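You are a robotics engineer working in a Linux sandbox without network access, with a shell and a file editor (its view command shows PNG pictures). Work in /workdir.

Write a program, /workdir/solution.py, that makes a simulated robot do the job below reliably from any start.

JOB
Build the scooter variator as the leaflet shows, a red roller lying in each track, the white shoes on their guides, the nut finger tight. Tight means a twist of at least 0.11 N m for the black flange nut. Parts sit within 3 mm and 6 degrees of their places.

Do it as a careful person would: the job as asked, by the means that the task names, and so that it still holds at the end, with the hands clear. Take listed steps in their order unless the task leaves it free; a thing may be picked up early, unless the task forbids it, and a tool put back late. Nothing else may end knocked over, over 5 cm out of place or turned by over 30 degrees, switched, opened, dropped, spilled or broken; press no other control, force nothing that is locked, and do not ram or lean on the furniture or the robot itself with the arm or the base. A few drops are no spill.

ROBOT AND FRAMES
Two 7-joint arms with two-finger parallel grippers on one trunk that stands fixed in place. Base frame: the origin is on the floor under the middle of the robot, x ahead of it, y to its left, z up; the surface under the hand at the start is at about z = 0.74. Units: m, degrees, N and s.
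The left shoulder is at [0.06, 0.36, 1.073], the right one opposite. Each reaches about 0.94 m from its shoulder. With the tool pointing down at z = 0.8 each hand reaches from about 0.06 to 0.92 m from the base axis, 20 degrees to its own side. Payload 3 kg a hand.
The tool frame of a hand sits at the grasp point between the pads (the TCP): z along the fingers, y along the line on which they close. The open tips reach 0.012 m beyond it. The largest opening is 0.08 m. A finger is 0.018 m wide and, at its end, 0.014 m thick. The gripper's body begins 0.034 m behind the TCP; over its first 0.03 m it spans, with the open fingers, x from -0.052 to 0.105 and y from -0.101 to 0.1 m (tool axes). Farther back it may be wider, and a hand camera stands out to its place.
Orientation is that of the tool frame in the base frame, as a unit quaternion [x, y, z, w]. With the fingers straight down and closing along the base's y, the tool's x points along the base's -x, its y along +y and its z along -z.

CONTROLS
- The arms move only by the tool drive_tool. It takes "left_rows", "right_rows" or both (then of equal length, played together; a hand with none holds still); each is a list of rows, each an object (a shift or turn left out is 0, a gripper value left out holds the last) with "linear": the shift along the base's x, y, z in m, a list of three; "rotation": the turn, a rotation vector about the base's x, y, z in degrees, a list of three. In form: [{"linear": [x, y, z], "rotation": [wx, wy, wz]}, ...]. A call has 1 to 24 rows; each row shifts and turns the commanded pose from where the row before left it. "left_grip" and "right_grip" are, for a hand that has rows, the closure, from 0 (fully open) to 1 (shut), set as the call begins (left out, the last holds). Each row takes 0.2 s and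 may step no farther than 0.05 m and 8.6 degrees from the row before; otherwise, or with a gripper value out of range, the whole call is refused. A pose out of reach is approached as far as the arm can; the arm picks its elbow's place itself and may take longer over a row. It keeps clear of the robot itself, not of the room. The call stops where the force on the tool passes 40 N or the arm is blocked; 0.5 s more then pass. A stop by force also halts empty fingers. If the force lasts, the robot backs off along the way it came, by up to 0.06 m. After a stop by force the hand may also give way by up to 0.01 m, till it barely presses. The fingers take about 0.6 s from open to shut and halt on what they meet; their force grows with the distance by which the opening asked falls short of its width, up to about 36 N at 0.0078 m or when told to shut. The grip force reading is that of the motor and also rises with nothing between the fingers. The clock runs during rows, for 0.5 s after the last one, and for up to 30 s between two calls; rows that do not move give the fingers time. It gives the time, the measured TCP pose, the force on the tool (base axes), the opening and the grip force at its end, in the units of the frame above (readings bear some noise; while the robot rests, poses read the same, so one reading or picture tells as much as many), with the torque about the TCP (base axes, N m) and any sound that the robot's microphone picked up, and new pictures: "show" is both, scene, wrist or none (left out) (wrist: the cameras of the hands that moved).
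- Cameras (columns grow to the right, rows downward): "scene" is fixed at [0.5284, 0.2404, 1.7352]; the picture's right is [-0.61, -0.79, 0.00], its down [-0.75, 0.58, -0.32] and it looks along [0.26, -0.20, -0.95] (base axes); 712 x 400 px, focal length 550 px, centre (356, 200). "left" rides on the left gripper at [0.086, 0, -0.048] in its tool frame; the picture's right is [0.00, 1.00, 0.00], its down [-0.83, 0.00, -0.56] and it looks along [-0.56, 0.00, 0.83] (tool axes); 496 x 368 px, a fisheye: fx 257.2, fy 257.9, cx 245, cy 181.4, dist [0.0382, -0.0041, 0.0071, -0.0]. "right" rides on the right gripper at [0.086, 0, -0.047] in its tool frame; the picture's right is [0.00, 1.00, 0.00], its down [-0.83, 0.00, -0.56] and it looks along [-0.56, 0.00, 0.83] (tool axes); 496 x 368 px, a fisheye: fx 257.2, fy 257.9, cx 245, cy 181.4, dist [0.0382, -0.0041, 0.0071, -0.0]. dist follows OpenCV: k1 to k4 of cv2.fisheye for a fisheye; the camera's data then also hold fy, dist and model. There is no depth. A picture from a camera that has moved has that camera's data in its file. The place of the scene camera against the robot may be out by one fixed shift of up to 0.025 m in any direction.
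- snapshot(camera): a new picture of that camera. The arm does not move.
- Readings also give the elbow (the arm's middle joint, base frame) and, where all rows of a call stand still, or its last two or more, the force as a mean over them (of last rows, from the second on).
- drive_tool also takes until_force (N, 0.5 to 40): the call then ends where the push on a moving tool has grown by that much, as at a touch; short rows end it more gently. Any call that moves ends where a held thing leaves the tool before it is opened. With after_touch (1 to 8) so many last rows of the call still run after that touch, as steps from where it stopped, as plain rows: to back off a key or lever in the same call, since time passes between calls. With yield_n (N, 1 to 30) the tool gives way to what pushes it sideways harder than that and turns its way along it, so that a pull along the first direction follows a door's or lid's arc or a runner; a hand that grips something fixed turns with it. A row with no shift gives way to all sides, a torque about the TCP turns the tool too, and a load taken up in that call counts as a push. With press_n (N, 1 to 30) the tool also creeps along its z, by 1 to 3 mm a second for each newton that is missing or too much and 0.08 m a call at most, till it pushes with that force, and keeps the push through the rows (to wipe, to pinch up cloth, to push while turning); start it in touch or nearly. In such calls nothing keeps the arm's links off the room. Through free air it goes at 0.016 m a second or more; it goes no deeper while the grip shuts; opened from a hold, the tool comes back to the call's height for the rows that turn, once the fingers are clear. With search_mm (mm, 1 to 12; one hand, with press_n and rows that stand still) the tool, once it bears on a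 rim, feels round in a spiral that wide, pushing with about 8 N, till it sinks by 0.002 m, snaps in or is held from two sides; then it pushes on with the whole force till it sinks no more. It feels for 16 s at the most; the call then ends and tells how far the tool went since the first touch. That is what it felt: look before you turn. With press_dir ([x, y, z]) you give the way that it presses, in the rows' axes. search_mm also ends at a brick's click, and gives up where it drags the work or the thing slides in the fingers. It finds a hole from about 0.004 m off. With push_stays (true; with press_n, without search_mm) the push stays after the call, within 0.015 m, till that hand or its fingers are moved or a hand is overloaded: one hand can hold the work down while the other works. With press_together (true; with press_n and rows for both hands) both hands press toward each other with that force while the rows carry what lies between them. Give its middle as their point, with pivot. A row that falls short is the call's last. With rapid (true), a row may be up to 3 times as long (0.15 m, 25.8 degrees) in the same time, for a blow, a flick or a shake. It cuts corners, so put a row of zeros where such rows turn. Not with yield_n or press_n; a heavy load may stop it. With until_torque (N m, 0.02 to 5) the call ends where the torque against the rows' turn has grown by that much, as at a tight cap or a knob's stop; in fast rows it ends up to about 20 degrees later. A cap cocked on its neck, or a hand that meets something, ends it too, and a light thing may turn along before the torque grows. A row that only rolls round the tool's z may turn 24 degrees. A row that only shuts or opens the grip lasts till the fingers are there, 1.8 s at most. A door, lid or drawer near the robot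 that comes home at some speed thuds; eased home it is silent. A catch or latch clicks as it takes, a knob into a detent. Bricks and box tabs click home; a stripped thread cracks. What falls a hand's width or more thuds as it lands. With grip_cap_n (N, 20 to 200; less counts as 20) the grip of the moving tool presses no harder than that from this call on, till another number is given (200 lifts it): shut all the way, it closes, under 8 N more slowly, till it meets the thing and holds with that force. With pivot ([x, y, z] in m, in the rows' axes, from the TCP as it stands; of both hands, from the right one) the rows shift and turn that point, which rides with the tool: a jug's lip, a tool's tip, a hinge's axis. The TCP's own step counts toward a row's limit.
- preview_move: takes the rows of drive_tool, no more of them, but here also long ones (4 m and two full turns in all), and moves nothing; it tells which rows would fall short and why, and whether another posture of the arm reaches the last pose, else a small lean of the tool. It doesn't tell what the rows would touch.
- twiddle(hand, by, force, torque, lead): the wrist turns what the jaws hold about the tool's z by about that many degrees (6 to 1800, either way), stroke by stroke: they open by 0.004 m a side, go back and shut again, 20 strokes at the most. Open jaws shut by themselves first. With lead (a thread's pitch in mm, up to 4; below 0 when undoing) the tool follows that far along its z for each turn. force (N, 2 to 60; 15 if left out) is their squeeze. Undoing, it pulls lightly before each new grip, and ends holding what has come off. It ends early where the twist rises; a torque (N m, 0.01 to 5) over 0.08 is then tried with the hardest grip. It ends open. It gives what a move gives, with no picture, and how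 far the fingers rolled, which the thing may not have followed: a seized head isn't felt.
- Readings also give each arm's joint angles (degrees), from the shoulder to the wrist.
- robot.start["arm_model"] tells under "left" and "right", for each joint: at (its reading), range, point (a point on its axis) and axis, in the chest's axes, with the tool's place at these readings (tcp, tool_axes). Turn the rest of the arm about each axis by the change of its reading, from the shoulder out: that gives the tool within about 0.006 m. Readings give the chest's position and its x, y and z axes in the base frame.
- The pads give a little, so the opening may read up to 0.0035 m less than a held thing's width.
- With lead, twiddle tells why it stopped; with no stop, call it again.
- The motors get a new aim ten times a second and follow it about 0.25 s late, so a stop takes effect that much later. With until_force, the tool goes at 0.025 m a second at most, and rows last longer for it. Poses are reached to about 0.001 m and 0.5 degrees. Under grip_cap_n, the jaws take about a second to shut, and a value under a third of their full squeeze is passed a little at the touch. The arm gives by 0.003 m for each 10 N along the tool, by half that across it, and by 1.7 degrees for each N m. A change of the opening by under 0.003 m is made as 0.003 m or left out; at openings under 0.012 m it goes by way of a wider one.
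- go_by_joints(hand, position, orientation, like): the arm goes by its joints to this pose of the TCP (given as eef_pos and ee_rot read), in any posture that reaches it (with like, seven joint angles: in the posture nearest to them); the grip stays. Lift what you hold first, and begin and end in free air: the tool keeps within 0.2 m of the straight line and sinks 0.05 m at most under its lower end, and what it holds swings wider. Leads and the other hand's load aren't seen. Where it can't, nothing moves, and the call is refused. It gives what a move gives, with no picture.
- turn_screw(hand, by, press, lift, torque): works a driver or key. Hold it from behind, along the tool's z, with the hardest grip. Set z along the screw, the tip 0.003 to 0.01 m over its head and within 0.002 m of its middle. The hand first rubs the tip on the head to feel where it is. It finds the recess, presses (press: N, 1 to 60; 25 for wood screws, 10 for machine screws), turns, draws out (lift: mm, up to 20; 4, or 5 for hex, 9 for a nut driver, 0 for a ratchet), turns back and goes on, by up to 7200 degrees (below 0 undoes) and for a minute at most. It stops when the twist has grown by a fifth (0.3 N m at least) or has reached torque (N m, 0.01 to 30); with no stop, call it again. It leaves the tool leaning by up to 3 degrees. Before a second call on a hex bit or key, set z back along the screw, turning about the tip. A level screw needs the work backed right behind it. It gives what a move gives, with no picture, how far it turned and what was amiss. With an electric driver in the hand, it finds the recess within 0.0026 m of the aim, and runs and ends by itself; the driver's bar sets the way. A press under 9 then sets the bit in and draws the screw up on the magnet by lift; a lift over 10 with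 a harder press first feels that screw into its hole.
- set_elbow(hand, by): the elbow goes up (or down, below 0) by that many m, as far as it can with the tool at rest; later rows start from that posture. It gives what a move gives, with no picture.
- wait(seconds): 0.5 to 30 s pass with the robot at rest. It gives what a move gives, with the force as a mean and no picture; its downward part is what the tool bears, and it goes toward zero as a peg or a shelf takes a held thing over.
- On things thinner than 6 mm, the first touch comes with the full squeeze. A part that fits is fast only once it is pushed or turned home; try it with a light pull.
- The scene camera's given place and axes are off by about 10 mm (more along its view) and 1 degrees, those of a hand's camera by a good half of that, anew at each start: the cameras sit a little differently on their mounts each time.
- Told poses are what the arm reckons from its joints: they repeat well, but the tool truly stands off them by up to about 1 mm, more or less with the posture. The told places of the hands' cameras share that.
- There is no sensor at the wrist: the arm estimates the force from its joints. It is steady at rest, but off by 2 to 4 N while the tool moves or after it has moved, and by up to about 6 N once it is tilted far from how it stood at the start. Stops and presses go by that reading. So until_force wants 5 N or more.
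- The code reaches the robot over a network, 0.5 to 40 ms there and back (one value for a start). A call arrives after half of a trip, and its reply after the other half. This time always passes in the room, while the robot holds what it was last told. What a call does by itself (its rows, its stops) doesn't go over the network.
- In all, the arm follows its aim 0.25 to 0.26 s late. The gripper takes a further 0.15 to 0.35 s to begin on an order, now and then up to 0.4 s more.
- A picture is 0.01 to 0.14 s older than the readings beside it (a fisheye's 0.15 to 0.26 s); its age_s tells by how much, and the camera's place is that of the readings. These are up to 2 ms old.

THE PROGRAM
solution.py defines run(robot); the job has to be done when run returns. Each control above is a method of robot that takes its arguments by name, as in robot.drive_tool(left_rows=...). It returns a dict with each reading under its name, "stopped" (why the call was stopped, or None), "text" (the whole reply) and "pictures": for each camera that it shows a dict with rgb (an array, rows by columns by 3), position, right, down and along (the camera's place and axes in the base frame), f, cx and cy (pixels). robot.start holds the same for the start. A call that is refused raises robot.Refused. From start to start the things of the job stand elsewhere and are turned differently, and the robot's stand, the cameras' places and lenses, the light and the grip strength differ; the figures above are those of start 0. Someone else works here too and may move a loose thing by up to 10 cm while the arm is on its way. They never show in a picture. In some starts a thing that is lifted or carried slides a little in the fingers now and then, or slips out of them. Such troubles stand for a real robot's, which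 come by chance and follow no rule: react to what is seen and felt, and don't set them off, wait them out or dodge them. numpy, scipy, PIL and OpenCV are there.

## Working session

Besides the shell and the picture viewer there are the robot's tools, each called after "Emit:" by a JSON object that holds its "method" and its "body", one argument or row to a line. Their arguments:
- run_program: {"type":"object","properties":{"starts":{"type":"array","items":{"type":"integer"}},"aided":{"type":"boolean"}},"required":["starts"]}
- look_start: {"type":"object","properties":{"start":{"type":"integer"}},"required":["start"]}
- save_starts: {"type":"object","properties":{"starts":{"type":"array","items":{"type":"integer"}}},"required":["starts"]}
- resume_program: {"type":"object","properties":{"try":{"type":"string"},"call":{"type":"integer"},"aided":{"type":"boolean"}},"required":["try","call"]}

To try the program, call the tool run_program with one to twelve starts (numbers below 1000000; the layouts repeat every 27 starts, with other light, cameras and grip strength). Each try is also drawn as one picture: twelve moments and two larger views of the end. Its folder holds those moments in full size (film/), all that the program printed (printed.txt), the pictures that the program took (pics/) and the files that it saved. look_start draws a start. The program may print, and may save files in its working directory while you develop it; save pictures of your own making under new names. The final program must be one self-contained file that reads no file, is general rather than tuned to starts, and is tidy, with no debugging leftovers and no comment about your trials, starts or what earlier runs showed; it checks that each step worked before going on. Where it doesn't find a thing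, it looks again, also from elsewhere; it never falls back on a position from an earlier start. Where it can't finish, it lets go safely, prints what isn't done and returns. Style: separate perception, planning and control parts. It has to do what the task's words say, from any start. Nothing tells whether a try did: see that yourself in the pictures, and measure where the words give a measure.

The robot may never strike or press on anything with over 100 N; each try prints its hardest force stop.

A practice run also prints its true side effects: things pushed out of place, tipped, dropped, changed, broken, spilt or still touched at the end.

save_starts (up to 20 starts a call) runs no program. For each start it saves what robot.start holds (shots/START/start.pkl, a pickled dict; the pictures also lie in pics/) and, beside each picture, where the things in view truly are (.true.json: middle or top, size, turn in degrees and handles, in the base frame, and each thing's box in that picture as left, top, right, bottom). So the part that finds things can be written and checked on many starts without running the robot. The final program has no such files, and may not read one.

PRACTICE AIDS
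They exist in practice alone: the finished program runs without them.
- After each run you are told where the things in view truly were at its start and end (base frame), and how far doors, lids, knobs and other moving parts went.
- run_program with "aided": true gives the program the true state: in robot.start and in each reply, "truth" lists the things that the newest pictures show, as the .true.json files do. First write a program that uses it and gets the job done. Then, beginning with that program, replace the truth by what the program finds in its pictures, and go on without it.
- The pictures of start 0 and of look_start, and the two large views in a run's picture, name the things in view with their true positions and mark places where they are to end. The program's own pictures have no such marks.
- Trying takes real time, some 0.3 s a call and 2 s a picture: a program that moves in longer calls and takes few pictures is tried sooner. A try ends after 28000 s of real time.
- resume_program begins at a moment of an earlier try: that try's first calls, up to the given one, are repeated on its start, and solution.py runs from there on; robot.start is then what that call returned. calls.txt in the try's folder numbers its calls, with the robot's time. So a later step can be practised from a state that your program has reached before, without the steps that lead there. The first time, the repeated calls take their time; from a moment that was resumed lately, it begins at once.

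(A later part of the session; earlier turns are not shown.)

```bash
cd /workdir; sed -n 276,310p src/e_plan.py; cat src/d_parts.py | head -330
```

```text
        up = like[:3, :3] @ up
        tilt = np.clip(bearing((-up[2], up[0])), LEAST_TILT, MOST_TILT)
        cant = np.clip(np.degrees(up[1]), -4, 4)
        hand_up = turn((0, -tilt, 0)) @ turn((cant, 0, 0)) @ -UP
        lean = angle_between(up, hand_up)
        hand = pose(rotation=frame[:3, :3] @ like[:3, :3].T @ turn_onto(hand_up, up))
        hand[:3, 3] = apply(frame, kind.middle) - apply(hand @ like, kind.middle)
        hand[2, 3] -= apply(hand @ like, kind.shape.points)[:, 2].min()
        drop = max(0, 2 - apply(hand, hand_points(30))[:, 2].min())
        sure = lean < (kind.basin if rest == 0 else min(kind.basin, 12)) and drop < kind.basin / 3
        ways.append(((4 * lean + 6 * drop) / kind.basin + UNSURE * (not sure), rest, shifted(hand, drop * UP)))
    return [way for way in ways if way[0] < UNSURE] or [min(ways, key=lambda way: way[0])]


class Seat:
    """A part's place in the variator, in the pulley's frame.

    narrows are the heights over the seat at which the part has to be lined up with something, floor
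    the lowest level to which the finger tips may go. The part is lowered toward the height depth,
    and is in if it comes within slack of that. equals are the turns of the part, in its own frame,
    that leave it just as well seated."""

    TRACK_FINGERS = 23.0

    def __init__(self, kind, yaw=0):
        self.kind, self.yaw = kind, yaw
        position, rotation, self.narrows, self.floor, self.depth, self.slack = {
            SLEEVE: ((0, 0, 33), (0, 0, 0), (SHAFT_TOP - 12,), 47.0, -2.5, 6.0),
            ROLLER: ((26.0, 0, 38.0), (90, 0, 0), (20.0,), 46.3, 0.0, 1.3),
            PLATE: ((0, 0, 54), (0, 0, 0), (SHAFT_TOP - 54, GUIDE_TOP - 55), 0.0, -2.5, 5.5),
            SHOE: ((40.1, 0, 50.3), (0, 0, 0), (GUIDE_TOP - 50.3,), 0.0, -3.5, 6.0),
            NUT: ((0, 0, 68.3), (0, 0, 0), (SHAFT_TOP - 68.3,), 0.0, 6.7, 4.5)}[kind]
        self.pose = pose(rotation=spin(yaw)) @ pose(position, turn(rotation))
        self.entry = self.narrows[0]
        self.equals = np.array([kind.equal(angle, flipped) for flipped in (False, True)[:1 + (kind is ROLLER)]

# ======================================================================================
# Perception: loose parts
# ======================================================================================

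FAIR_MATCH, SEAT_MATCH, SURE_MATCH, CLEAR_MATCH, PLAIN_MATCH = 0.42, 0.5, 0.55, 0.62, 0.72
TINTS = ("none", "hand", "wood", "blue", "gold", "red", "grey")
LEANING = -1


def chroma(image):
    """Logarithms of red and of blue over green, which hardly change with the light."""
    logs = np.log(cv2.GaussianBlur(image, (0, 0), 0.8) + 8)
    return logs[..., [0, 2]] - logs[..., [1]]


def wood_chroma(shots, fixture):
    """The bench's colour as this camera shows it, taken from a ring round the fixture."""
    ring = apply(fixture, [radius * heading(yaw) for radius in (105, 115, 125) for yaw in range(0, 360, 4)])
    samples = []
    for shot in shots:
        columns, rows = np.rint(shot.pixels(ring[shot.sees(ring)])).astype(int).T
        samples.append(chroma(shot.image)[rows, columns])
    samples = np.vstack(samples)
    return np.median(samples[samples[:, 0] - samples[:, 1] > 0.25], 0)


@functools.lru_cache(maxsize=4)
def tints(shot):
    """Masks of the colour classes in a shot."""
    red, blue = np.moveaxis(chroma(shot.image) - shot.wood, -1, 0)
    return {"red": red > 0.3, "gold": (red + 0.3 * blue < -0.08) & (blue < 0.03) | (blue < -0.22) & (red < 0.15),
            "grey": (blue > 0.16) & (red < 0.02) & (red > -0.5) & ~is_blue(shot.image),
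            "wood": (np.abs(red + 0.3 * blue) < 0.06) & (np.abs(blue) < 0.15)}


def silhouette(shot, points, grow=0):
    """Mask of the convex outline of these points."""
    mask = np.zeros(shot.rgb.shape[:2], np.uint8)
    hull = cv2.convexHull(np.rint(np.clip(shot.pixels(points), -2000, 2000)).astype(np.int32))
    cv2.fillConvexPoly(mask, hull, 1)
    if grow:
        cv2.polylines(mask, [hull], True, 1, 2 * grow)
    return mask > 0


def solids(bodies):
    """(corner points, colour class) of all that makes up these posed shapes, lowest first."""
    found = [(apply(frame, points), tint) for shape, frame in bodies for points, tint in shape.solids]
    return sorted(found, key=lambda solid: (solid[1] == "hand", solid[0][:, 2].max()))


@functools.lru_cache(maxsize=4)
def foreseen(shot):
    """For each colour class, the mask of where known things show it."""
    labels = np.zeros(shot.rgb.shape[:2], int)
    for points, tint in solids(shot.blockers):
        if shot.inside(shot.pixels(points), -40).any():
            labels[silhouette(shot, points, 2)] = TINTS.index(tint)
    return {tint: labels == k for k, tint in enumerate(TINTS)}


def opened(mask, width):
    """The mask without what is narrower than this."""
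    return cv2.morphologyEx(mask.astype(np.uint8), cv2.MORPH_OPEN, np.ones((width, width))) > 0


def changes(shot, before, distance=160):
    """Mask of where a shot differs from an earlier one from about the same place, in more than its shading."""
    new, old = (np.log(cv2.GaussianBlur(picture.image, (0, 0), 0.8) + 15) for picture in (shot, before))
    rays = shot.rays(np.indices(new.shape[1::-1]).T)
    source = before.pixels(apply(shot.camera, distance * rays)).astype(np.float32)
    old = cv2.remap(old, source[..., 0], source[..., 1], cv2.INTER_LINEAR, borderMode=cv2.BORDER_REPLICATE)
    shading = cv2.medianBlur(np.clip(128 + 100 * (new - old).mean(-1), 0, 255).astype(np.uint8), 121)
    new -= (shading[..., None] - 128.0) / 100
    beyond = np.maximum(new - cv2.dilate(old, np.ones((3, 3))), cv2.erode(old, np.ones((3, 3))) - new).max(-1)
    return opened(~opened(beyond <= 0.12, 5), 4)


def patches(mask):
    """(middle pixel, mask) of each patch in a mask, largest first."""
    count, labels, stats, centres = cv2.connectedComponentsWithStats(opened(mask, 2).astype(np.uint8))
    for label in sorted(range(1, count), key=lambda label: -stats[label, cv2.CC_STAT_AREA]):
        if stats[label, cv2.CC_STAT_AREA] >= 15:
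            yield centres[label], labels == label


def triangulate(shots, pixel, mask, heights):
    """The point at a pixel of the first shot, at the height at which the second shows a patch of a mask there."""
    places = np.array([shots[0].on_plane(pixel, height * UP) for height in heights])
    misses = [np.linalg.norm(shots[1].pixels(places) - middle, axis=1) / patch.sum() ** 0.5
              for middle, patch in patches(mask)]
    return places[np.min(misses + [np.full(len(places), 1.0)], 0).argmin()]


class Part:
    """A part at rest: its pose, which of its kind's rests that is (or LEANING), and how well it was seen.
    A stray is one that has fallen on or against the fixture."""

    def __init__(self, kind, frame, rest=0, score=1.0, stray=False):
        self.kind, self.pose, self.rest, self.score, self.stray = kind, frame, rest, score, stray

    @property
    def middle(self):
        return apply(self.pose, self.kind.middle)

    @property
    def points(self):
        return apply(self.pose, self.kind.shape.points)

    @property
    def anchor(self):
        """The point at which its colour shows. A standing sleeve mirrors the bench but for its top."""
        return self.middle + (21 * UP if self.kind is SLEEVE and self.rest == 0 else 0)


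def showing(shot, part):
    """(rows, columns) of pixels in which a part would show, and what share of it that is."""
    rows, columns = np.nonzero(silhouette(shot, part.points))
    rows, columns = rows[::1 + len(rows) // 600], columns[::1 + len(rows) // 600]
    toward = (shot.camera[:3, 3] - part.middle) / np.linalg.norm(shot.camera[:3, 3] - part.middle)
    front = part.middle + 0.6 * np.max((part.points - part.middle) @ toward) * toward
    seen = shot.sees(shot.on_plane(np.c_[columns, rows], front, toward), part.kind.shape)
    return (rows[seen], columns[seen]), seen.sum() / max(len(seen), 40)


def colour_fits(shot, part):
    """Whether the picture has the part's colour where it would show."""
    masks, (pixels, share) = tints(shot), showing(shot, part)
    if share < 0.5:
        return False
    around = masks["wood"] & ~silhouette(shot, part.points) & foreseen(shot)["none"]
    close = around & silhouette(shot, part.points, 12)
    if around.any():
        red, _, blue = (shot.image[pixels] / np.median(shot.image[close if close.sum() > 30 else around], 0)).T
        if part.kind is SHOE and np.percentile(blue, 90) < 1.7:
            return False
        if part.kind is NUT and np.any(np.percentile(red, (15, 85)) > (0.6, 1.15)):
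            return False
    if part.kind is PLATE:
        return np.mean(~masks["wood"][pixels]) > 0.6 and np.mean(masks["gold"][pixels]) > 0.2
    return np.mean(masks[part.kind.tint][pixels]) > (0.08 if part.kind is SLEEVE else 0.3)


def stands_free(shot, part):
    """Whether bare wood shows round the part, so that it is no piece of something unknown and larger."""
    ring = silhouette(shot, part.points, 6) & ~silhouette(shot, part.points, 2) & foreseen(shot)["none"]
    return np.sum(tints(shot)["wood"] & ring) >= 0.55 * ring.sum() - 10


def agreement(shots, shape, frame, span=0):
    return np.mean([shot.match(shape, frame, span)[0] or 0.0 for shot in shots])


def best_match(shots, shape, frames, span=0):
    return max(frames, key=lambda frame: agreement(shots, shape, frame, span))


def best_turn(shots, frame, yaws):
    """The plate's pose, turned by the one of these angles that suits its notches and its ramps best."""
    return max((frame @ pose(rotation=spin(yaw)) for yaw in yaws),
               key=lambda turned: agreement(shots, PLATE.shape, turned) + agreement(shots, RAMPS, turned) / 2)


def settle(shots, part):
    """The part refitted to the shots, as it lies: free to slide and turn on its level, or to lean."""
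    shots, shape, frame = [shot.for_kind(part.kind) for shot in shots], part.kind.shape, part.pose
    if part.rest != LEANING:
        freedom = [4, 4, 0.2, FIXED, FIXED, 6 if part.kind.rests[part.rest][1] else FIXED]
    elif len(shots) == 1:
        freedom = [4, 4, 1, 6, 6, 6]
    else:
        freedom, ray = [4, 4, 4, 6, 6, 6], shots[-1].camera[:3, 3] - part.middle
        frame = best_match(shots[:1], shape, [shifted(frame, step * ray / ray[2]) for step in range(-14, 15, 2)], 1)
    for reaches in ((16, 12, 8), (6, 4)) if part.kind is PLATE and part.rest == LEANING else ():
        frame = refine(shots, shape, frame, pose(apply(frame, part.kind.middle)), freedom, reaches)
        frame = best_turn(shots, frame, range(0, 120, 2))
    frame = refine(shots, shape, frame, pose(apply(frame, part.kind.middle)), freedom)
    return Part(part.kind, frame, part.rest, agreement(shots, shape, frame, int(len(shots) > 2)))


def attitudes(kind, rest):
    """Poses of a part that lies this way on a level through the origin, or leans with its middle there."""
    if rest == LEANING:
        angles, step, skip = (range(4, 75, 10), 15, 14) if kind is PLATE else ((12, 24, 38), 60, 2)
        leans = [pose(rotation=turn(angle * heading(yaw))) for angle in angles for yaw in range(0, 360, step)]
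        level = [frame for k in range(len(kind.rests)) for frame in attitudes(kind, k)[::skip]]
        frames = [lean @ frame for frame in level for lean in leans]
        return [shifted(frame, -apply(frame, kind.middle)) for frame in frames]
    frame, symmetry = kind.rests[rest]
    return [pose(rotation=spin(yaw)) @ frame for yaw in np.arange(0, symmetry or 1, min(12, 200 / kind.radius))]


def readings(shots, pixel, kind, rest, level):
    """The parts of this kind, lying this way on a level, that would explain the last shot round a pixel."""
    shot, guesses = shots[-1], []
    for frame in attitudes(kind, rest):
        anchor = Part(kind, frame, rest).anchor
        guesses.append(shifted(frame, shot.on_plane(pixel, anchor + level * UP) - anchor))
    span = int(shot.sharpness(guesses[0][:3, 3]) * (20 if kind is PLATE or kind is SLEEVE and rest else 11)) + 2
    frames = [frame for score, frame in scan(shot.for_kind(kind), kind.shape, guesses, span, kind.middle)
              if score > (0.1 if rest == LEANING else 0.25)]
    if len(shots) > 2:
        frames = sorted(frames[:40], key=lambda frame: -agreement(shots, kind.shape, frame, 4))
    for frame in frames[:8 if rest == LEANING else 3]:
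        part = settle(shots, Part(kind, frame, rest))
        if part.score > FAIR_MATCH and colour_fits(shot, part):
            part.score -= 0.15 * (kind.tint == "grey" and not stands_free(shot, part))
            yield part


def in_hand(shot, kind, expected, lifted):
    """The pose of a held part in the tool frame, and how well it fits.

    One picture hardly tells depth. Before the part is lifted its height is known, which tells how far
    it sits toward the camera; afterwards, what changes is put down to sliding along the fingers."""
    shots = [shot.for_kind(kind)]
    axes, start = shot.hand @ pose((0, 0, 7)), shot.hand @ expected
    score = functools.partial(agreement, shots, kind.shape)
    fresh, steady = [0.8, 0.25, 0.1, 0.3, 0.5, 0.7], [0.15, 0.25, 0.15, 0.3, 0.3, 0.7]
    sliding = [0.3, 0.25, 2, 0.4, 3, 0.7]

    def best_of(slides, freedom):
        tried = [axes @ pose((x, 0, z), turn((0, swivel, 0))) @ invert(axes) @ start for x, z, swivel in slides]
        fits = [refine(shots, kind.shape, frame, axes, freedom) for frame in sorted(tried, key=score)[-3:]]
        return max(fits, key=lambda frame: score(frame) - 0.01 * np.linalg.norm(frame[:3, 3] - start[:3, 3]))

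    if not lifted:
        best = best_of(lattice(np.arange(-3, 3.1, 0.5), [0], [0]), fresh)
    else:
        best = refine(shots, kind.shape, start, axes, steady)
        if score(best) < PLAIN_MATCH:
            slid = best_of(lattice((-2, 0, 2), np.arange(-4, 10.1, 0.5), range(-24, 25, 4)), sliding)
            best = slid if score(slid) > score(best) + 0.1 else best
    if kind is PLATE:
        best = refine(shots, kind.shape, best_turn(shots, best, range(-15, 16)), axes, steady)
    return invert(shot.hand) @ best, score(best)


def on_shaft(shots, fixture):
    """The nut as far as it has come down the shaft. It takes a slanting shot to tell that."""
    tried = [fixture @ pose((0, 0, z), spin(yaw)) for z in np.arange(67, SHAFT_TOP + 2) for yaw in range(0, 60, 6)]
    frame = best_match(shots, NUT.shape, tried, 1)
    frame = refine(shots, NUT.shape, frame, frame, [0.2, 0.2, 1.5, FIXED, FIXED, 5])
    return Part(NUT, frame, score=min(agreement([shot], NUT.shape, frame) for shot in shots))


def red_overlap(shot, part):
    """How well the red in a shot fills a roller's outline without spilling over it; None if it is hidden."""
    pixels, share = showing(shot, part)
    red, outline = tints(shot)["red"], silhouette(shot, part.points, 2)
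    spill = red & silhouette(shot, part.points, 9) & ~outline & ~foreseen(shot)["red"]
    return np.mean(red[pixels]) - 4 * spill.sum() / outline.sum() if share > 0.6 else None


def hub_is_filled(shot, sleeve):
    """Whether a shot from above shows the sleeve's bright top, where an empty hub has a dark gap."""
    def brightness(radius, z):
        ring = apply(sleeve.pose, [radius * heading(yaw) + z * UP for yaw in range(0, 360, 5)])
        columns, rows = np.rint(shot.pixels(ring)).astype(int).T
        return np.median(shot.image[rows, columns].mean(-1))

    return brightness(10, 20.6) > 0.7 * brightness(15, 12.1)


def on_seat(shots, kind, frame):
    """The part that should be at this pose, or has stuck on its way there, refitted to the shots;
    the first is the steepest. A roller that lies askew on its track can look right from one side."""
    if kind is not ROLLER:
        frame = best_match(shots, kind.shape, [shifted(frame, rise * UP) for rise in range(-1, 13)])
    if kind is PLATE:
        frame = best_turn(shots, frame, range(-6, 7))
    axes, freedom = pose(apply(frame, kind.middle)), [0.6, 0.6, 0.6, 0.7, 0.7, 2]
    part = Part(kind, refine([shot.for_kind(kind) for shot in shots], kind.shape, frame, axes, freedom))
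    scores = [red_overlap(shot, part) if kind is ROLLER else shot.match(kind.shape, part.pose)[0] for shot in shots]
    part.score = (min if kind is ROLLER else np.mean)([score for score in scores if score is not None] or [0.0])
    part.score *= kind is not SLEEVE or hub_is_filled(shots[0], part)
    return part


def rack_under(shot, pixel, level):
    """The pose of the rack on which the roller at this pixel lies, or None."""
    spot = shot.on_plane(pixel, (level + RACK_TOP + 9) * UP) - (RACK_TOP + 9) * UP
    tried = [pose(spot + along * heading(yaw), spin(yaw)) for yaw in range(0, 180, 3) for along in range(-60, 61, 15)]
    fits = [refine([shot], RACK, frame, frame, [3, 3, FIXED, FIXED, FIXED, 2])
            for _, frame in scan(shot, RACK, tried, int(11 * shot.sharpness(spot)), RACK_TOP * UP)[:4]]
    fits = [frame for frame in fits if agreement([shot], RACK, frame) > 0.3]
    return best_match([shot], RACK, fits) if fits else None


# ======================================================================================
# Perception: the bench
# ======================================================================================


class Bench:
    """What is known of the bench: the fixture, the racks, the bare wood, the loose parts and the filled
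    seats. upset holds the kinds of which a part may have fallen or been knocked."""

    STEP, HALF, LEAN = 2.0, 540.0, 1.9

    def __init__(self, fixture, base):
        self.fixture, self.base, self.level = fixture, base, fixture[2, 3]
        self.shape = fixture_shape(bearing((invert(fixture) @ base)[:3, 0]))
        self.racks, self.parts, self.seated, self.upset = [], [], [], set()
        ticks = np.arange(-self.HALF, self.HALF + self.STEP, self.STEP)
        self.cells = fixture[:3, 3] + np.stack(np.meshgrid(ticks, ticks, [0], indexing="ij"), -1)[:, :, 0]
        self.seen, self.wood = np.zeros((2, len(ticks), len(ticks)), bool)

    def cell(self, points):
        index = np.rint((np.asarray(points)[..., :2] - self.cells[0, 0, :2]) / self.STEP).astype(int)
        return tuple(np.moveaxis(np.clip(index, 0, len(self.cells) - 1), -1, 0))

    def distances(self, point):
        return np.hypot(self.cells[:, :1, 0] - point[0], self.cells[:1, :, 1] - point[1])

    def spread(self, values, by):
        """Per cell, the largest of the values within this distance."""
        size, form = 2 * round(by / self.STEP) + 1, cv2.MORPH_ELLIPSE if by < 16 else cv2.MORPH_RECT
        return cv2.dilate(values, cv2.getStructuringElement(form, (size, size)))

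    def is_on_fixture(self, point, margin=0):
        return np.abs(apply(invert(self.base), point)[:2]).max() < BASE_HALF + margin

    def may_lie_there(self, part):
        """Whether a part is beside the fixture, or may have fallen onto its base."""
        on_base = part.middle[2] < self.level + BASE_TOP + 25 and gap(part.middle, self.fixture[:3, 3]) > 50
        return not self.is_on_fixture(part.middle) or on_base and part.kind in self.upset and part.score > SEAT_MATCH

    def hides(self, points, eye):
```

```bash
cd /workdir; sed -n 330,510p src/d_parts.py; cat src/f_control.py
```

```text
    def hides(self, points, eye):
        """Which of these points the fixture hides from an eye."""
        return self.shape.hides(apply(invert(self.fixture), points), apply(invert(self.fixture), eye))

    def of_kind(self, kind):
        return [part for part in self.parts if part.kind is kind]

    def loose_kinds(self, tint):
        """The kinds of this colour of which not all parts are seated."""
        seated = [seat.kind for seat in self.seated]
        return [kind for kind in KINDS if kind.tint == tint and seated.count(kind) < kind.count]

    def bodies(self):
        """(shape, pose) of all that stays in its place."""
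        return ([(self.shape, self.fixture)] + [(RACK, frame) for frame in self.racks]
                + [(seat.kind.shape, self.fixture @ seat.pose) for seat in self.seated])

    def relief(self, bodies):
        """Per cell, the height of these posed shapes over the bench."""
        heights = np.zeros(self.wood.shape, np.float32)
        for points, _ in solids(bodies):
            corners = np.rint(16 * (points[:, 1::-1] - self.cells[0, 0, 1::-1]) / self.STEP).astype(np.int32)
            cv2.fillConvexPoly(heights, cv2.convexHull(corners), points[:, 2].max() - self.level, shift=4)
        return heights

    def top(self):
        """The cells of the bench top: those within the outline of all the wood seen."""
        mask = np.zeros(self.wood.shape, np.uint8)
        if self.wood.any():
            cv2.fillConvexPoly(mask, cv2.convexHull(cv2.findNonZero(self.wood.astype(np.uint8))), 1)
        return mask > 0

    def inland(self, radius):
        """Per cell, how far it lies within the bare wood; a hole that a part of this radius explains counts as wood."""
        def distance_from(mask):
            return cv2.distanceTransform((~mask).astype(np.uint8), cv2.DIST_L2, 5) * self.STEP

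        beyond = distance_from(self.wood | (self.relief(self.bodies()) > 0)) > radius + 16
        beyond[[0, -1]] = beyond[:, [0, -1]] = True
        return np.maximum(distance_from(beyond) - radius - 16, 0)

    def under(self, part):
        """The cells that a part hides, or may hide in a slanting view."""
        return self.top() & (self.distances(part.middle) < part.kind.radius + 20)

    def heights(self, without=None):
        """Per cell, the height over the bench of the known things, and that of the unknown ones.
        Whatever stands behind the bare wood is taken for a leaflet that leans back."""
        loose = [(part.kind.shape, part.pose) for part in self.parts if part is not without]
        known = self.relief(self.bodies() + loose)
        explained = (self.spread(known, 20) > 0) | (without is not None and self.under(without))
        foreign = opened(self.seen & self.top() & ~self.wood & ~explained, 11)
        back = np.where(self.wood | (known > 0), self.cells[..., 0], -np.inf).max(0)
        back = np.where(back > self.fixture[0, 3] + BASE_HALF, back, np.inf)
        back = sliding_window_view(np.pad(back, 2, "edge"), 5).min(-1)
        behind = self.cells[..., 0] - back
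        return known, np.where(behind > 0, 8 + self.LEAN * behind, 35.0 * foreign).astype(np.float32)

    def take(self, part):
        """Notes that a part has been lifted off."""
        self.parts.remove(part)
        self.wood |= self.under(part) & (self.cells[..., 0] < part.middle[0] + part.kind.radius)

    def add(self, part):
        """Notes a part, unless one that was seen better stands in its place."""
        rivals = [other for other in self.parts
                  if gap(other.middle, part.middle) < 0.6 * (other.kind.radius + part.kind.radius)]
        if all(part.score >= other.score for other in rivals):
            self.parts = [other for other in self.parts if other not in rivals] + [part]

    def supports(self, shot, pixel, height):
        """The levels on which something can lie that shows at this pixel, at a height over its support."""
        relief = self.relief(self.bodies())
        return [self.level + top for top in (0, RACK_TOP, BASE_TOP, WALL_TOP, RIM_TOP, PLATE_TOP) if np.any(
            abs(relief[self.distances(shot.on_plane(pixel, (self.level + top + height) * UP)) < 8] - top) < 0.5)]

    def identify(self, shots, pixel, kinds, middles=()):
        """The part that best explains the last shot round a pixel, and agrees with the others; or None.
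        Unless its kind has been upset, a part counts as tipped over only where that fits far better.
        For a stray, which may well lean, middles are the heights at which its middle is to be tried."""
        found, floor = [(FAIR_MATCH, None)], self.level + self.relief(self.bodies())

        def consider(kind, rest, doubt):
            height = Part(kind, attitudes(kind, max(rest, 0))[0], rest).anchor[2]
            levels = self.supports(shots[-1], pixel, height)
            for level in levels if rest != LEANING else middles or [level + min(height, 12) + 3 for level in levels]:
                found.extend((part.score - doubt + 0.02 * (level > self.level), part)
                             for part in readings(shots, pixel, kind, rest, level)
                             if np.mean(part.points[:, 2] < floor[self.cell(part.points)] - 3) < 0.12)

        def best():
            return max(found, key=lambda item: item[0])

        for kind in kinds:
            consider(kind, 0, 0)
        for kind in kinds:
            for rest in range(1, len(kind.rests)) if best()[0] < PLAIN_MATCH or kind in self.upset else ():
                consider(kind, rest, 0.02 if kind in self.upset else 0.2)
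        is_close = shots[-1].sharpness(shots[-1].on_plane(pixel, self.level * UP)) > 1
        for kind in kinds:
            if middles or best()[0] < CLEAR_MATCH and kind in self.upset and is_close:
                consider(kind, LEANING, 0.06 if middles else 0.12)
        return best()[1]

    def find_racks(self, shot):
        for pixel, _ in patches(tints(shot)["red"]):
            place = shot.on_plane(pixel, (self.level + RACK_TOP + 9) * UP)
            cell = self.cell(place)
            if shot.sharpness(place) > 0.6 and self.inland(20)[cell] > 10 and not self.relief(self.bodies())[cell]:
                self.racks += [frame for frame in [rack_under(shot, pixel, self.level)] if frame is not None]

    def map_wood(self, shot):
        pixels = shot.pixels(self.cells)
        rays = self.cells - shot.camera[:3, 3]
        fresh = shot.inside(pixels, 3) & (-rays[..., 2] > 0.4 * np.linalg.norm(rays, axis=-1))
        columns, rows = np.rint(pixels[fresh]).astype(int).T
        bare, free = np.zeros_like(fresh), foreseen(shot)["none"] | foreseen(shot)["wood"]
        bare[fresh] = (tints(shot)["wood"] & free)[rows, columns]
        fresh[fresh] = free[rows, columns]
        _, labels, stats, _ = cv2.connectedComponentsWithStats(opened(bare, 6).astype(np.uint8))
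        self.wood |= (labels > 0) & (stats[labels, cv2.CC_STAT_AREA] > (90 / self.STEP) ** 2)
        self.seen |= fresh

    def observe(self, shot):
        """Takes in a shot: maps the wood, forgets the parts that are gone and looks for new ones."""
        self.map_wood(shot)
        hidden = foreseen(shot)["hand"].copy()
        for part in sorted(self.parts, key=lambda part: np.linalg.norm(part.middle - shot.camera[:3, 3])):
            outline = silhouette(shot, part.points)
            in_view = showing(shot, part)[1] > 0.9 and (outline & hidden).sum() < 0.1 * outline.sum()
            if in_view and shot.sharpness(part.middle) > 0.6 and not (part.stray or colour_fits(shot, part)):
                self.parts.remove(part)
            elif part.score > CLEAR_MATCH:
                hidden |= silhouette(shot, part.points, 3)
        for tint in ("gold", "red", "grey"):
            kinds, left = self.loose_kinds(tint), tints(shot)[tint] & (foreseen(shot)["none"] | foreseen(shot)["wood"])
            if self.upset.intersection(kinds):
                left |= opened(tints(shot)[tint] & (left | foreseen(shot)["blue"]), 6)
            hidden |= self._search(shot, left & ~hidden, kinds)

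    def compare(self, shots, earlier, kind):
        """Notes the strays of this kind that have come since the earlier shots.
        The first shot is from above, the second from the side."""
        self.parts = [part for part in self.parts if not part.stray]
        known = self.parts + [Part(kind, self.fixture @ seat.pose) for seat in self.seated if seat.kind is kind]
        shots, masks = [shot.among(self.bodies()) for shot in shots], []
        for shot, before in zip(shots, earlier):
            explained = [foreseen(shot)["hand"], foreseen(shot)["none"] & tints(shot)["wood"]]
            explained += [silhouette(shot, part.points, 3) for part in known]
            suspect = changes(shot, before) if kind.tint == "grey" else tints(shot)[kind.tint]
            masks.append(suspect & ~np.any(explained, 0))
        for pixel, patch in patches(masks[0]):
            place = triangulate(shots, pixel, masks[1], self.level + np.arange(4, 100))
            area = patch.sum() / shots[0].sharpness(place) ** 2
            if self.is_on_fixture(place, kind.radius) and area > 0.3 * kind.radius ** 2:
                masked = [shot.within(mask) for shot, mask in zip(shots, masks)]
                part = self.identify(masked[::-1], pixel, [kind], [place[2] - 4, place[2] + 4])
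                if part is not None:
                    part.stray = True
                    self.add(part)

    def _search(self, shot, left, kinds):
        """Notes the parts that the patches of a mask belong to; returns the mask of these parts."""
        taken, inland = np.zeros_like(left), self.inland(max([kind.radius for kind in kinds] + [0]))
        for pixel, patch in patches(left):
            place = shot.on_plane(pixel, (self.level + 10) * UP)
            area = np.sum(patch & ~taken) / shot.sharpness(place) ** 2
            likely = [kind for kind in kinds if 0.3 < area / kind.radius ** 2 < 10]
            if not likely or shot.sharpness(place) < 0.6 or inland[self.cell(place)] == 0:
                continue
            part = self.identify([shot], pixel, likely)
            if part and inland[self.cell(part.middle)] > 5 and self.may_lie_there(part):
                self.add(part)
                taken |= silhouette(shot, part.points, 3)
                if np.sum(patch & taken) >= 15:
                    taken |= self._search(shot, patch & ~taken, kinds)
        return taken

# ======================================================================================
# Control: one hand
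# ======================================================================================


class Setback(Exception):
    """A step didn't work this time."""


# A picture in which nothing fits can also end in an error of the numerical routines.
SETBACKS = Setback, ValueError, IndexError, cv2.error


class Hand:
    """Moves one arm, works its fingers and takes its camera's pictures.

    While it holds a part, grasp is the way it took it and held the part's pose in the tool frame."""

    SPAN = 80.0
    STILL = {"linear": [0, 0, 0]}
    ELBOW_UP = [0, 0, 0, 120, 0, 60, 0]

    def __init__(self, robot, side):
        self.robot, self.side, self.reply = robot, side, robot.start
        self.reach = Reach(side, 1000 * np.array(robot.start["chest position"]))
        model = robot.start["arm_model"][side]
        self.wrist_middle = np.mean(model["range"][-1])
        self.wrist_sense = np.sign(np.dot(model["axis"][-1], model["tool_axes"][2]))
        self.mount = self.wood = None
        self.grasp = self.held = self.held_width = None
        self.fell_short = False

    def _read(self, name):
        return np.array(self.reply[f"{self.side}_{name}"], float)

    @property
    def pose(self):
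        return pose(1000 * self._read("eef_pos"), Rotation.from_quat(self._read("ee_rot")).as_matrix())

    @property
    def opening(self):
        return 1000 * float(self._read("gripper_width"))

    @property
    def is_wound(self):
        """Whether the upper arm or the wrist has rolled so far that it may run, or has run, into its stop."""
        upper_arm, wrist = abs(self._read("joint angles")[2]), abs(self.reach.roll(self.pose))
        return self.fell_short or upper_arm > (145 if self.grasp else 110) or wrist > 160

    def _call(self, control, **arguments):
        try:
            self.reply = control(**arguments)
        except self.robot.Refused as refusal:
            raise Setback(f"the robot refused a move ({refusal})") from refusal
        return self.reply["stopped"] or ""

    def drive(self, rows, opening=None, **options):
        """One call of the drive; returns why it stopped short, if it did."""
        if opening is not None:
            options[f"{self.side}_grip"] = float(np.clip(1 - opening / self.SPAN, 0, 1))
        stopped = self._call(self.robot.drive_tool, **{f"{self.side}_rows": rows}, **options)
        if self.grasp and (self.opening < self.held_width - 3 or "left the tool" in stopped):
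            name, self.grasp = self.grasp.kind.name, None
            raise Setback(f"the {name} slipped out of the fingers")
        return stopped

    def rows(self, frames, stride):
        rows, here = [], self.pose
        for frame in frames:
            if np.linalg.norm(frame - here) > 1e-6:
                for there in self.reach.way(here, frame, stride):
                    rows.append({"linear": ((there[:3, 3] - here[:3, 3]) / 1000).tolist(),
                                 "rotation": turn_vector(there[:3, :3] @ here[:3, :3].T).tolist()})
                    here = there
        return rows + [self.STILL]

    def move(self, *frames, opening=None):
        """Goes through free air by way of these poses; gently, with a part in hand."""
        for left in (frames, frames[-1:], frames[-1:]):
            rows = self.rows(left, 20 if self.grasp else 40)
            for first in range(0, len(rows), 24):
                if self.drive(rows[first:first + 24], opening):
                    raise Setback(f"the {self.side} hand was stopped on its way")
            short = np.linalg.norm(self.pose[:3, 3] - frames[-1][:3, 3])
            if short < 4:
                return
        if short > 8:
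            self.fell_short = True
            raise Setback(f"the {self.side} hand fell short of its aim")

    def ease_wrist(self, climb=0):
        """Turns the fingers about their length until the wrist is well off its stops, and climbs meanwhile."""
        off = self._read("joint angles")[-1] - self.wrist_middle
        roll = self.wrist_sense * (np.clip(off, -120, 120) - off) * self.pose[:3, 2]
        if climb or roll.any():
            self.drive([{"linear": [0, 0, climb / 10000], "rotation": (roll / 10).tolist()}] * 10)

    def unwind(self, frame, level):
        """Climbs to about a level, and from there goes to a pose by the joints, into the posture with the elbow up."""
        self.ease_wrist(max(0, level - self.pose[2, 3]))
        if self.pose[2, 3] < level - 50:
            raise Setback(f"the {self.side} hand doesn't get up into free air")
        self._call(self.robot.go_by_joints, hand=self.side, position=(frame[:3, 3] / 1000).tolist(),
                   orientation=Rotation.from_matrix(frame[:3, :3]).as_quat().tolist(), like=self.ELBOW_UP)
        self.fell_short = False

    def rise(self, height):
        self.move(shifted(self.pose, height * UP))

    def withdraw(self, distance):
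        """Draws the fingers back along their length or, where the arm is too short for that, upward."""
        frame = backed(self.pose, distance)
        self.move(frame if self.reach.stretch(frame) < Reach.LIMIT else shifted(self.pose, distance * UP))

    def hold_at(self, frame, within=0.6):
        """Goes to a pose nearby and trims what the arm is off by."""
        for _ in range(2):
            if np.linalg.norm(self.pose[:3, 3] - frame[:3, 3]) < within and np.linalg.norm(
                    turn_vector(self.pose[:3, :3] @ frame[:3, :3].T)) < 0.6:
                break
            self.move(frame)

    def feel(self, frame, force=8, stride=5):
        """Goes slowly to a pose; returns whether it got there without a touch."""
        stride = max(stride, np.linalg.norm(frame[:3, 3] - self.pose[:3, 3]) / 20)
        rows = self.rows([frame], stride)
        return not any(self.drive(rows[first:first + 24], until_force=force) for first in range(0, len(rows), 24))

    def search(self, width, force=10):
        """Presses the held part down, feeling round for the way in."""
        self.drive([self.STILL] * 2, press_n=force, search_mm=width, press_dir=[0, 0, -1])

    def set_opening(self, opening):
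        self.grasp = None
        self.drive([self.STILL] * 3, opening)

    def grip(self, grasp, held, slack):
        """Shuts the fingers on a part; returns how much wider it is than meant, which has to be within slack."""
        self.drive([self.STILL] * 4, 0)
        excess = self.opening + 0.9 - grasp.width
        if abs(excess) > slack:
            raise Setback(f"the fingers missed the {grasp.kind.name}")
        self.grasp, self.held, self.held_width = grasp, held, min(self.opening, grasp.width)
        return excess

    def look(self):
        self.drive([self.STILL], show="wrist")
        return Shot(self.reply["pictures"][self.side], self.pose, self.opening, self.mount, self.wood)

    def turn_by(self, angle):
        self.drive([{"rotation": [0, 0, angle / 3]}] * 3 + [self.STILL] * 2)

    def twiddle(self, torque, lead, clear):
        """Runs what is between the fingers down its thread until it turns that hard, and opens them clear of it.
        The strokes can end with the wrist at its stop and the fingers still shut."""
        self.grasp = None
        for _ in range(4):
            stopped = self._call(self.robot.twiddle, hand=self.side, by=1800, force=20, torque=torque, lead=lead)
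            self.set_opening(clear)
            self.ease_wrist()
            if "torque asked" in stopped or "too hard" in stopped:
                break

    def wrench(self, by, squeeze):
        """Grips the flats between the fingers and turns them clockwise; returns whether they stood
        so fast that they pried the fingers apart."""
        self.drive([self.STILL] * 7, 0, grip_cap_n=squeeze)
        shut = self.opening
        for _ in range(by // 15):
            self.drive([{"rotation": [0, 0, -2.5]}] * 6 + [self.STILL] * 2)
            if self.opening > shut + 0.7:
                break
        pried = self.opening - shut
        self.drive([self.STILL] * 3, shut + 12, grip_cap_n=200)
        return pried > 0.7
```

```bash
cd /workdir; cat dev.py; cat t70.py; cat src/z_debug.py; cat ed.py
```

```text
import glob,pickle,json,time
exec(''.join(open(f).read() for f in sorted(glob.glob('/workdir/src/[a-g]_*.py'))))
np.set_printoptions(precision=2,suppress=True,linewidth=170)
def load(f,mount=None):
    d=pickle.load(open(f,'rb')); s=Shot(d['pic'],pose(d['p']*1000,d['R']),d['w']*1000,mount); s.truth=d.get('truth'); s.name=f; return s
def overlay(shot,items,size=400,pad=10,g=0.7):
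    tr=[shot.trace(sh,invert(shot.camera)@fr)[1] for sh,fr in items]; uv=np.vstack(tr)
    if not len(uv): return np.zeros((size,size,3),np.uint8)
    c=(uv.min(0)+uv.max(0))/2; half=(uv.max(0)-uv.min(0)).max()/2+pad; k=size/2/half
    M=np.array([[-k,0,size/2+k*c[0]],[0,-k,size/2+k*c[1]]])
    im=cv2.warpAffine(np.ascontiguousarray(shot.rgb[:,:,::-1]),M,(size,size),flags=cv2.INTER_CUBIC); im=(255*(im/255.)**g).astype(np.uint8)
    for t,col in zip(tr,itertools.cycle([(0,255,0),(255,0,255),(0,255,255),(255,255,0)])):
        for p in t: cv2.circle(im,tuple(int(round(a)) for a in M@[*p,1]),1,col,-1)
    return im
def sheet(ims,cols,f='/workdir/tmp/a.png'):
    ims=list(ims)
    while len(ims)%cols: ims.append(ims[0]*0)
    cv2.imwrite(f,np.vstack([np.hstack(ims[i:i+cols]) for i in range(0,len(ims),cols)]))
KN={k.name:k for k in KINDS}; FIX=fixture_shape(0)
def shot(run,n):
    f=glob.glob(f'/workdir/runs/{run:03d}_*/s{n:03d}.pkl')[0] if isinstance(run,int) else f'/workdir/runs/{run}/s{n:03d}.pkl'
    d=pickle.load(open(f,'rb')); s=Shot(d['pic'],d['hand'],d['opening'],d['mount'],d['wood']); s.d=d; s.fixture=d['fixture']; s.kind=KN.get(d['kind']); s.held=d['held']
    s.seated=[Seat(KN[a],y) for a,y in d['seated']]
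    if s.fixture is not None: s.blockers+=[(FIX,s.fixture)]+[(t.kind.shape,s.fixture@t.pose) for t in s.seated]
    s.blockers+=[(RACK,f) for f in d.get('racks') or []]
    if s.kind: s.blockers.append((s.kind.shape,s.hand@s.held))
    return s
def rel(a,b): return ' '.join('%.2f'%v for v in a[:3,3]-b[:3,3])+' / '+' '.join('%.2f'%v for v in turn_vector(a[:3,:3]@b[:3,:3].T))
def bench_of(f):
    cp=pickle.load(open('/workdir/runs/'+f,'rb')); b=Bench(cp['fixture'],cp.get('base',cp['fixture'])); b.seen,b.wood=cp['seen'],cp['wood']; b.racks=cp['racks']; b.upset={KN[k] for k in cp['upset']}; b.seated=[Seat(KN[a],y) for a,y in cp['seated']]
    b.parts=[Part(KN[n],*r) for n,*r in cp['parts']]
    ch=np.array([0,0,1073.]); return b,Planner(b,Reach('left',ch),Reach('right',ch))
def hmap(b,without=None,f='/workdir/tmp/a.png'):
    h=np.maximum(*b.heights(without)); im=np.zeros(h.shape+(3,),np.uint8); im[b.seen]=(60,60,60); im[b.wood]=(60,110,150)
    im[h>0]=np.c_[np.clip(100+2*h[h>0],0,255),np.clip(h[h>0],0,255),0*h[h>0]]
    cv2.imwrite(f,cv2.resize(im[::-1,::-1],None,fx=1.5,fy=1.5,interpolation=cv2.INTER_NEAREST))
from dev import *
import sys
ims=[]
for n in map(int,sys.argv[2:]):
    s=shot(sys.argv[1],n); fr=pose((912.8,-196.7,740),spin(-110))
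    ims.append(overlay(s,[(NUT.shape,fr)],300,25))
sheet(ims,4)


# ---------------- practice wrapper (not part of the final program) ----------------
import pickle as _pk, os as _os, time as _time, traceback as _tb, sys as _sys
np.set_printoptions(precision=2, suppress=True, linewidth=200)
_DROP = []; _RNG = []; _CFG = {}
_LOG = open('log.txt', 'w'); _N = [0, 0]
def _log(*a): print(*a, file=_LOG, flush=True)
def _f(v): return ' '.join('%.1f' % a for a in np.ravel(v))
def _rel(a, b):
    return _f(a[:3, 3] - b[:3, 3]) + ' / ' + _f(turn_vector(a[:3, :3] @ b[:3, :3].T))
class _Robot:
    def __init__(s, robot): s._r = robot; s.start = dict(robot.start); s.start.setdefault("arm_model", _pk.load(open("/workdir/shots/21/start.pkl", "rb"))["arm_model"]); s.Refused = robot.Refused
    def __getattr__(s, name):
        def call(**k):
            if name == 'drive_tool' and _DROP and _DROP[0]:
                _DROP.clear(); key = [a for a in k if a.endswith('rows')][0]; side = key[:-5]; rows = k[key]
                n = int(_RNG[0].integers(int(_CFG.get('late', 0) * (len(rows) - 3)), max(1, len(rows) - 2))); _log('*** DROP at row', n, 'of', len(rows))
                if n: call(**{key: rows[:n]})
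                call(**{key: rows[n:n + 3], side + '_grip': 0.4})
                r = dict(call(**{key: [Hand.STILL] * 2, side + '_grip': 0.55})); r['stopped'] = 'left the tool'; return r
            r = getattr(s._r, name)(**k); _N[0] += 1
            side = k.get('hand') or ('left' if 'left_rows' in k else 'right')
            opts = {a: b for a, b in k.items() if not a.endswith('rows') and a not in ('hand', 'press_dir')}
            if side + '_eef_pos' in r:
                _log('  #%d' % _N[0], side[0], name if name != 'drive_tool' else len(k[side + '_rows']), *['%s=%s' % (a[-9:], round(b, 2) if isinstance(b, float) else b) for a, b in opts.items()],
                     '|', _f(np.array(r[side + '_eef_pos']) * 1e3), 'F', _f(r[side + '_force']), 'w%.1f' % (r[side + '_gripper_width'] * 1e3), (r['stopped'] or '')[:90], 'j3=%d' % r[side + '_joint angles'][2] if abs(r[side + '_joint angles'][2]) > 70 else '',
                     *[l for l in r['text'].split('\n') if l.split(':')[0] not in r and 'joints allow a turn' not in l and l[:90] != (r['stopped'] or '')[:90] and not l.startswith('picture')][:3])
            s.last = r
            return r
        return call
def _wrap(owner, name, before=None, after=None):
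    old = getattr(owner, name) if not isinstance(owner, dict) else owner[name]
    def new(*a, **k):
        if before: before(*a, **k)
        r = old(*a, **k)
        if after: after(r, *a, **k)
        return r
    if isinstance(owner, dict): owner[name] = new
    else: setattr(owner, name, new)
_KN = {k.name: k for k in KINDS}
def _parts(job): return [(p.kind.name, p.pose, p.rest, p.score, p.stray) for p in job.bench.parts]
_TN = {'pulley sleeve': SLEEVE, 'ramp plate': PLATE, 'red roller weight': ROLLER, 'white guide shoe': SHOE, 'black flange nut': NUT}
def _truth(hand, kind, near):
    ts = [t for t in (hand.reply.get('truth') or []) if _TN.get(t['name']) is kind]
    if not ts: return ''
    t = min(ts, key=lambda t: np.linalg.norm(np.array(t['centre']) * 1e3 - near))
    return 'true ' + _f(np.array(t['centre']) * 1e3 - near) + ' yaw %d' % t['yaw']
def _seats(job): return [(s.kind.name, s.yaw) for s in job.bench.seated] if job.bench else []
def _save_shot(shot, hand):
    _N[1] = shot.n = _N[0]; job = _JOB[0]
    _pk.dump(dict(pic=hand.reply['pictures'][hand.side], hand=shot.hand, opening=shot.opening, mount=hand.mount, wood=hand.wood, truth=hand.reply.get('truth'),
                  kind=hand.grasp and hand.grasp.kind.name, held=hand.held, fixture=job.bench and job.bench.fixture, base=job.bench and job.bench.base, parts=job.bench and _parts(job),
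                  seated=_seats(job), racks=job.bench and job.bench.racks, upset=job.bench and [k.name for k in job.bench.upset]), open('s%03d.pkl' % _N[0], 'wb'))
def _checkpoint(job, seat, tag='fit'):
    _log('===', tag, seat.kind.name, seat.yaw, 'call', _N[0], 'clock', job.robot.__dict__.get('last', {}).get('clock'))
    _pk.dump(dict(hands=[(None, h.mount, h.wood) for h in (job.fitter, job.helper)], fixture=job.bench.fixture, base=job.bench.base, seen=job.bench.seen, wood=job.bench.wood,
                  racks=job.bench.racks, upset=[k.name for k in job.bench.upset], parts=_parts(job), seated=_seats(job), n=_N[0], busy=job.busy.side, tag=tag, steps=len(STEPS) - STEPS.index(job.steps[0]), letdowns=job.planner.letdowns, posts=job.posts, reference=[s.n for s in job.reference], refs=[s.__dict__ | {'blockers': None, '_red': None, '_field': None} for s in job.reference] if tag == 'recover' or seat in [s[0] for s in STEPS] else None), open('cp%03d.pkl' % _N[0], 'wb'))
def _known(job): _log('known:', *['%s%s(%s)%.2f' % (p.kind.name[:3], p.rest or '', ','.join('%.0f' % v for v in p.middle), p.score) for p in job.bench.parts if len(job.bench.upset) == 0 or p.kind.tint in [k.tint for k in job.steps[0][0:1] for k in [k.kind]]])
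_wrap(Hand, 'look', after=_save_shot)
_wrap(Job, 'fetch', before=_checkpoint)
_wrap(Job, 'recover', before=lambda job, seats: _checkpoint(job, seats[0], 'recover'))
_wrap(Job, 'survey', after=lambda r, job: _known(job))
_wrap(Job, 'pick', before=lambda job, hand, part, g, slack: _log('pick', hand.side, part.kind.name, part.rest, _f(part.middle), 'w%d yaw %.0f tilt %d cant %d skew %d off %d stretch %.0f' % (g.width, hand.reach.yaw(g.pose), g.tilt, g.cant, g.skew, g.offset, hand.reach.stretch(g.pose))))
_wrap(Job, 'push', before=lambda job, hand, p, a, b: _log('push', hand.side, p.kind.name, p.rest, _f(p.middle), 'by', _f(b[:3, 3] - a[:3, 3]), 'axis', a[:3, 2]))
_wrap(Job, 'put_down', before=lambda job, hand, f, p: _log('put', hand.side, p.kind.name, p.rest, _f(p.middle)))
_wrap(Job, 'fixture_in', after=lambda r, job, shot: _log(' fixture', _rel(r @ pose((0, 0, 50)), job.bench.fixture @ pose((0, 0, 50))), '%.2f' % (shot.match(job.bench.shape, r)[0] or 0)))
_wrap(Hand, 'turn_by', before=lambda hand, a: _log(' turn by %.2f from %.2f' % (a, bearing(hand.pose[:3, 0]))), after=lambda r, hand, a: _log(' to %.2f' % bearing(hand.pose[:3, 0])))
_wrap(Seat, 'twist', after=lambda r, seat, f: seat.kind is PLATE and _log(' twist %.2f' % r))
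_wrap(Job, 'evidence', after=lambda r, job, seat, shots: _log(' evidence', seat.kind.name, seat.yaw, len(shots), '%.2f' % r))
def _maybe_drop(job, hand, goal, opening=None):
    left = _CFG.get('drops', {})
    if hand.grasp and left.get(hand.grasp.kind.name[:3], 0) > 0 and _RNG[0].random() < _CFG.get('p', 0.6):
        left[hand.grasp.kind.name[:3]] -= 1; job.make_way_for(hand); _DROP.append(True)
_wrap(Job, 'travel', before=_maybe_drop)
_wrap(globals(), 'in_hand', after=lambda r, shot, kind, e, lifted: _log(' in hand' if lifted else ' gripped', _rel(r[0] @ pose(kind.middle), e @ pose(kind.middle)), '%.2f' % r[1], _truth(_JOB[0].busy, kind, apply(shot.hand @ r[0], kind.middle))))
_wrap(Bench, 'identify', after=lambda p, bench, shots, *a: len(shots) > 1 and _log(' seen', *((p.kind.name, p.rest, _f(p.middle), '%.2f' % p.score, _truth(_JOB[0].busy, p.kind, p.middle)) if p else ('nothing',))))
_wrap(Job, 'inspect', after=lambda r, job, place, d: (_log('inspect', _f(place), d), _known(job)))
_wrap(Bench, 'compare', after=lambda r, bench, *a: (_log('compared'), _known(_JOB[0])))
_print = print
def print(*a, **k):
    if not k: _log('!!!', *a); a = ('#%d' % _N[0],) + a
    _print(*a, **k)
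_JOB = [None]
def run(robot):
    robot = _Robot(robot); cfg = _CFG; cfg.update(eval(open('/workdir/cfg.txt').read()))
    _RNG.append(np.random.default_rng(cfg.get('seed', 0) + int(abs(robot.start['left_eef_pos'][0]) * 1e5)))
    cp = None
    if robot.start.get('clock', 0) > 0.5:
        cp = _pk.load(open('/workdir/' + cfg['cp'], 'rb')); _N[0] = cp['n']
        import glob as _g
        for f in sorted(_g.glob('/workdir/' + _os.path.dirname(cfg['cp']) + '/cp*.pkl'))[::-1]:
            if cp['refs'] is None and int(f[-7:-4]) < cp['n']: cp['refs'] = _pk.load(open(f, 'rb'))['refs']
    job = _JOB[0] = Job(robot)
    if cp:
        for h, v in zip((job.fitter, job.helper), cp['hands']): _, h.mount, h.wood = v
        job.bench = Bench(cp['fixture'], cp['base']); job.bench.seen, job.bench.wood = cp['seen'], cp['wood']
        job.bench.racks = cp['racks']; job.bench.upset = {_KN[k] for k in cp.get('upset', [])}
        job.bench.parts = [Part(_KN[n], *r) for n, *r in cp['parts']]
        job.planner = Planner(job.bench, job.fitter.reach, job.helper.reach); job.planner.letdowns = [l if isinstance(l, tuple) else (l[:3, 3], l) for l in cp['letdowns']]
        job.bench.seated = [s for seats in STEPS for s in seats if (s.kind.name, s.yaw) in cp['seated']]
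        job.busy = job.fitter if cp['busy'] == 'left' else job.helper
        job.steps = job.steps[-cp['steps']:]; job.posts = cp['posts']; job.reference = [Shot.__new__(Shot) for _ in cp['refs']]
        for s, d in zip(job.reference, cp['refs']): s.__dict__.update(d)
        job.prepare = (lambda: job.recover(job.steps[0])) if cp['tag'] == 'recover' else (lambda: None)
    if 'upto' in cfg: job.steps = [s for s in job.steps if STEPS.index(s) < cfg['upto']]
    if 'attempts' in cfg: Job.ATTEMPTS = cfg['attempts']
    if 'hook' in cfg:
        exec(open('/workdir/' + cfg['hook']).read(), globals())
        try: hook(job)
        except SystemExit: return
    t0 = _time.time()
    try: job.run()
    except Exception: _log(_tb.format_exc()); _print(_tb.format_exc()[-200:])
    _log('end; real time %.0f' % (_time.time() - t0), 'clock', robot.last.get('clock'))
def sub(f,a,b):
    f='/workdir/src/'+[n for n in __import__('os').listdir('/workdir/src') if n.startswith(f)][0]
    s=open(f).read(); assert s.count(a)==1,(f,a,s.count(a)); open(f,'w').write(s.replace(a,b))
```

```bash
cd /workdir; python t70.py 075_start42 334 336 340 342 344 346; grep -n "" runs/075_start42/log.txt | sed -n '/=== fit flange/,$p' | head -60 | cut -c1-220
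```

```text
(no output)
```

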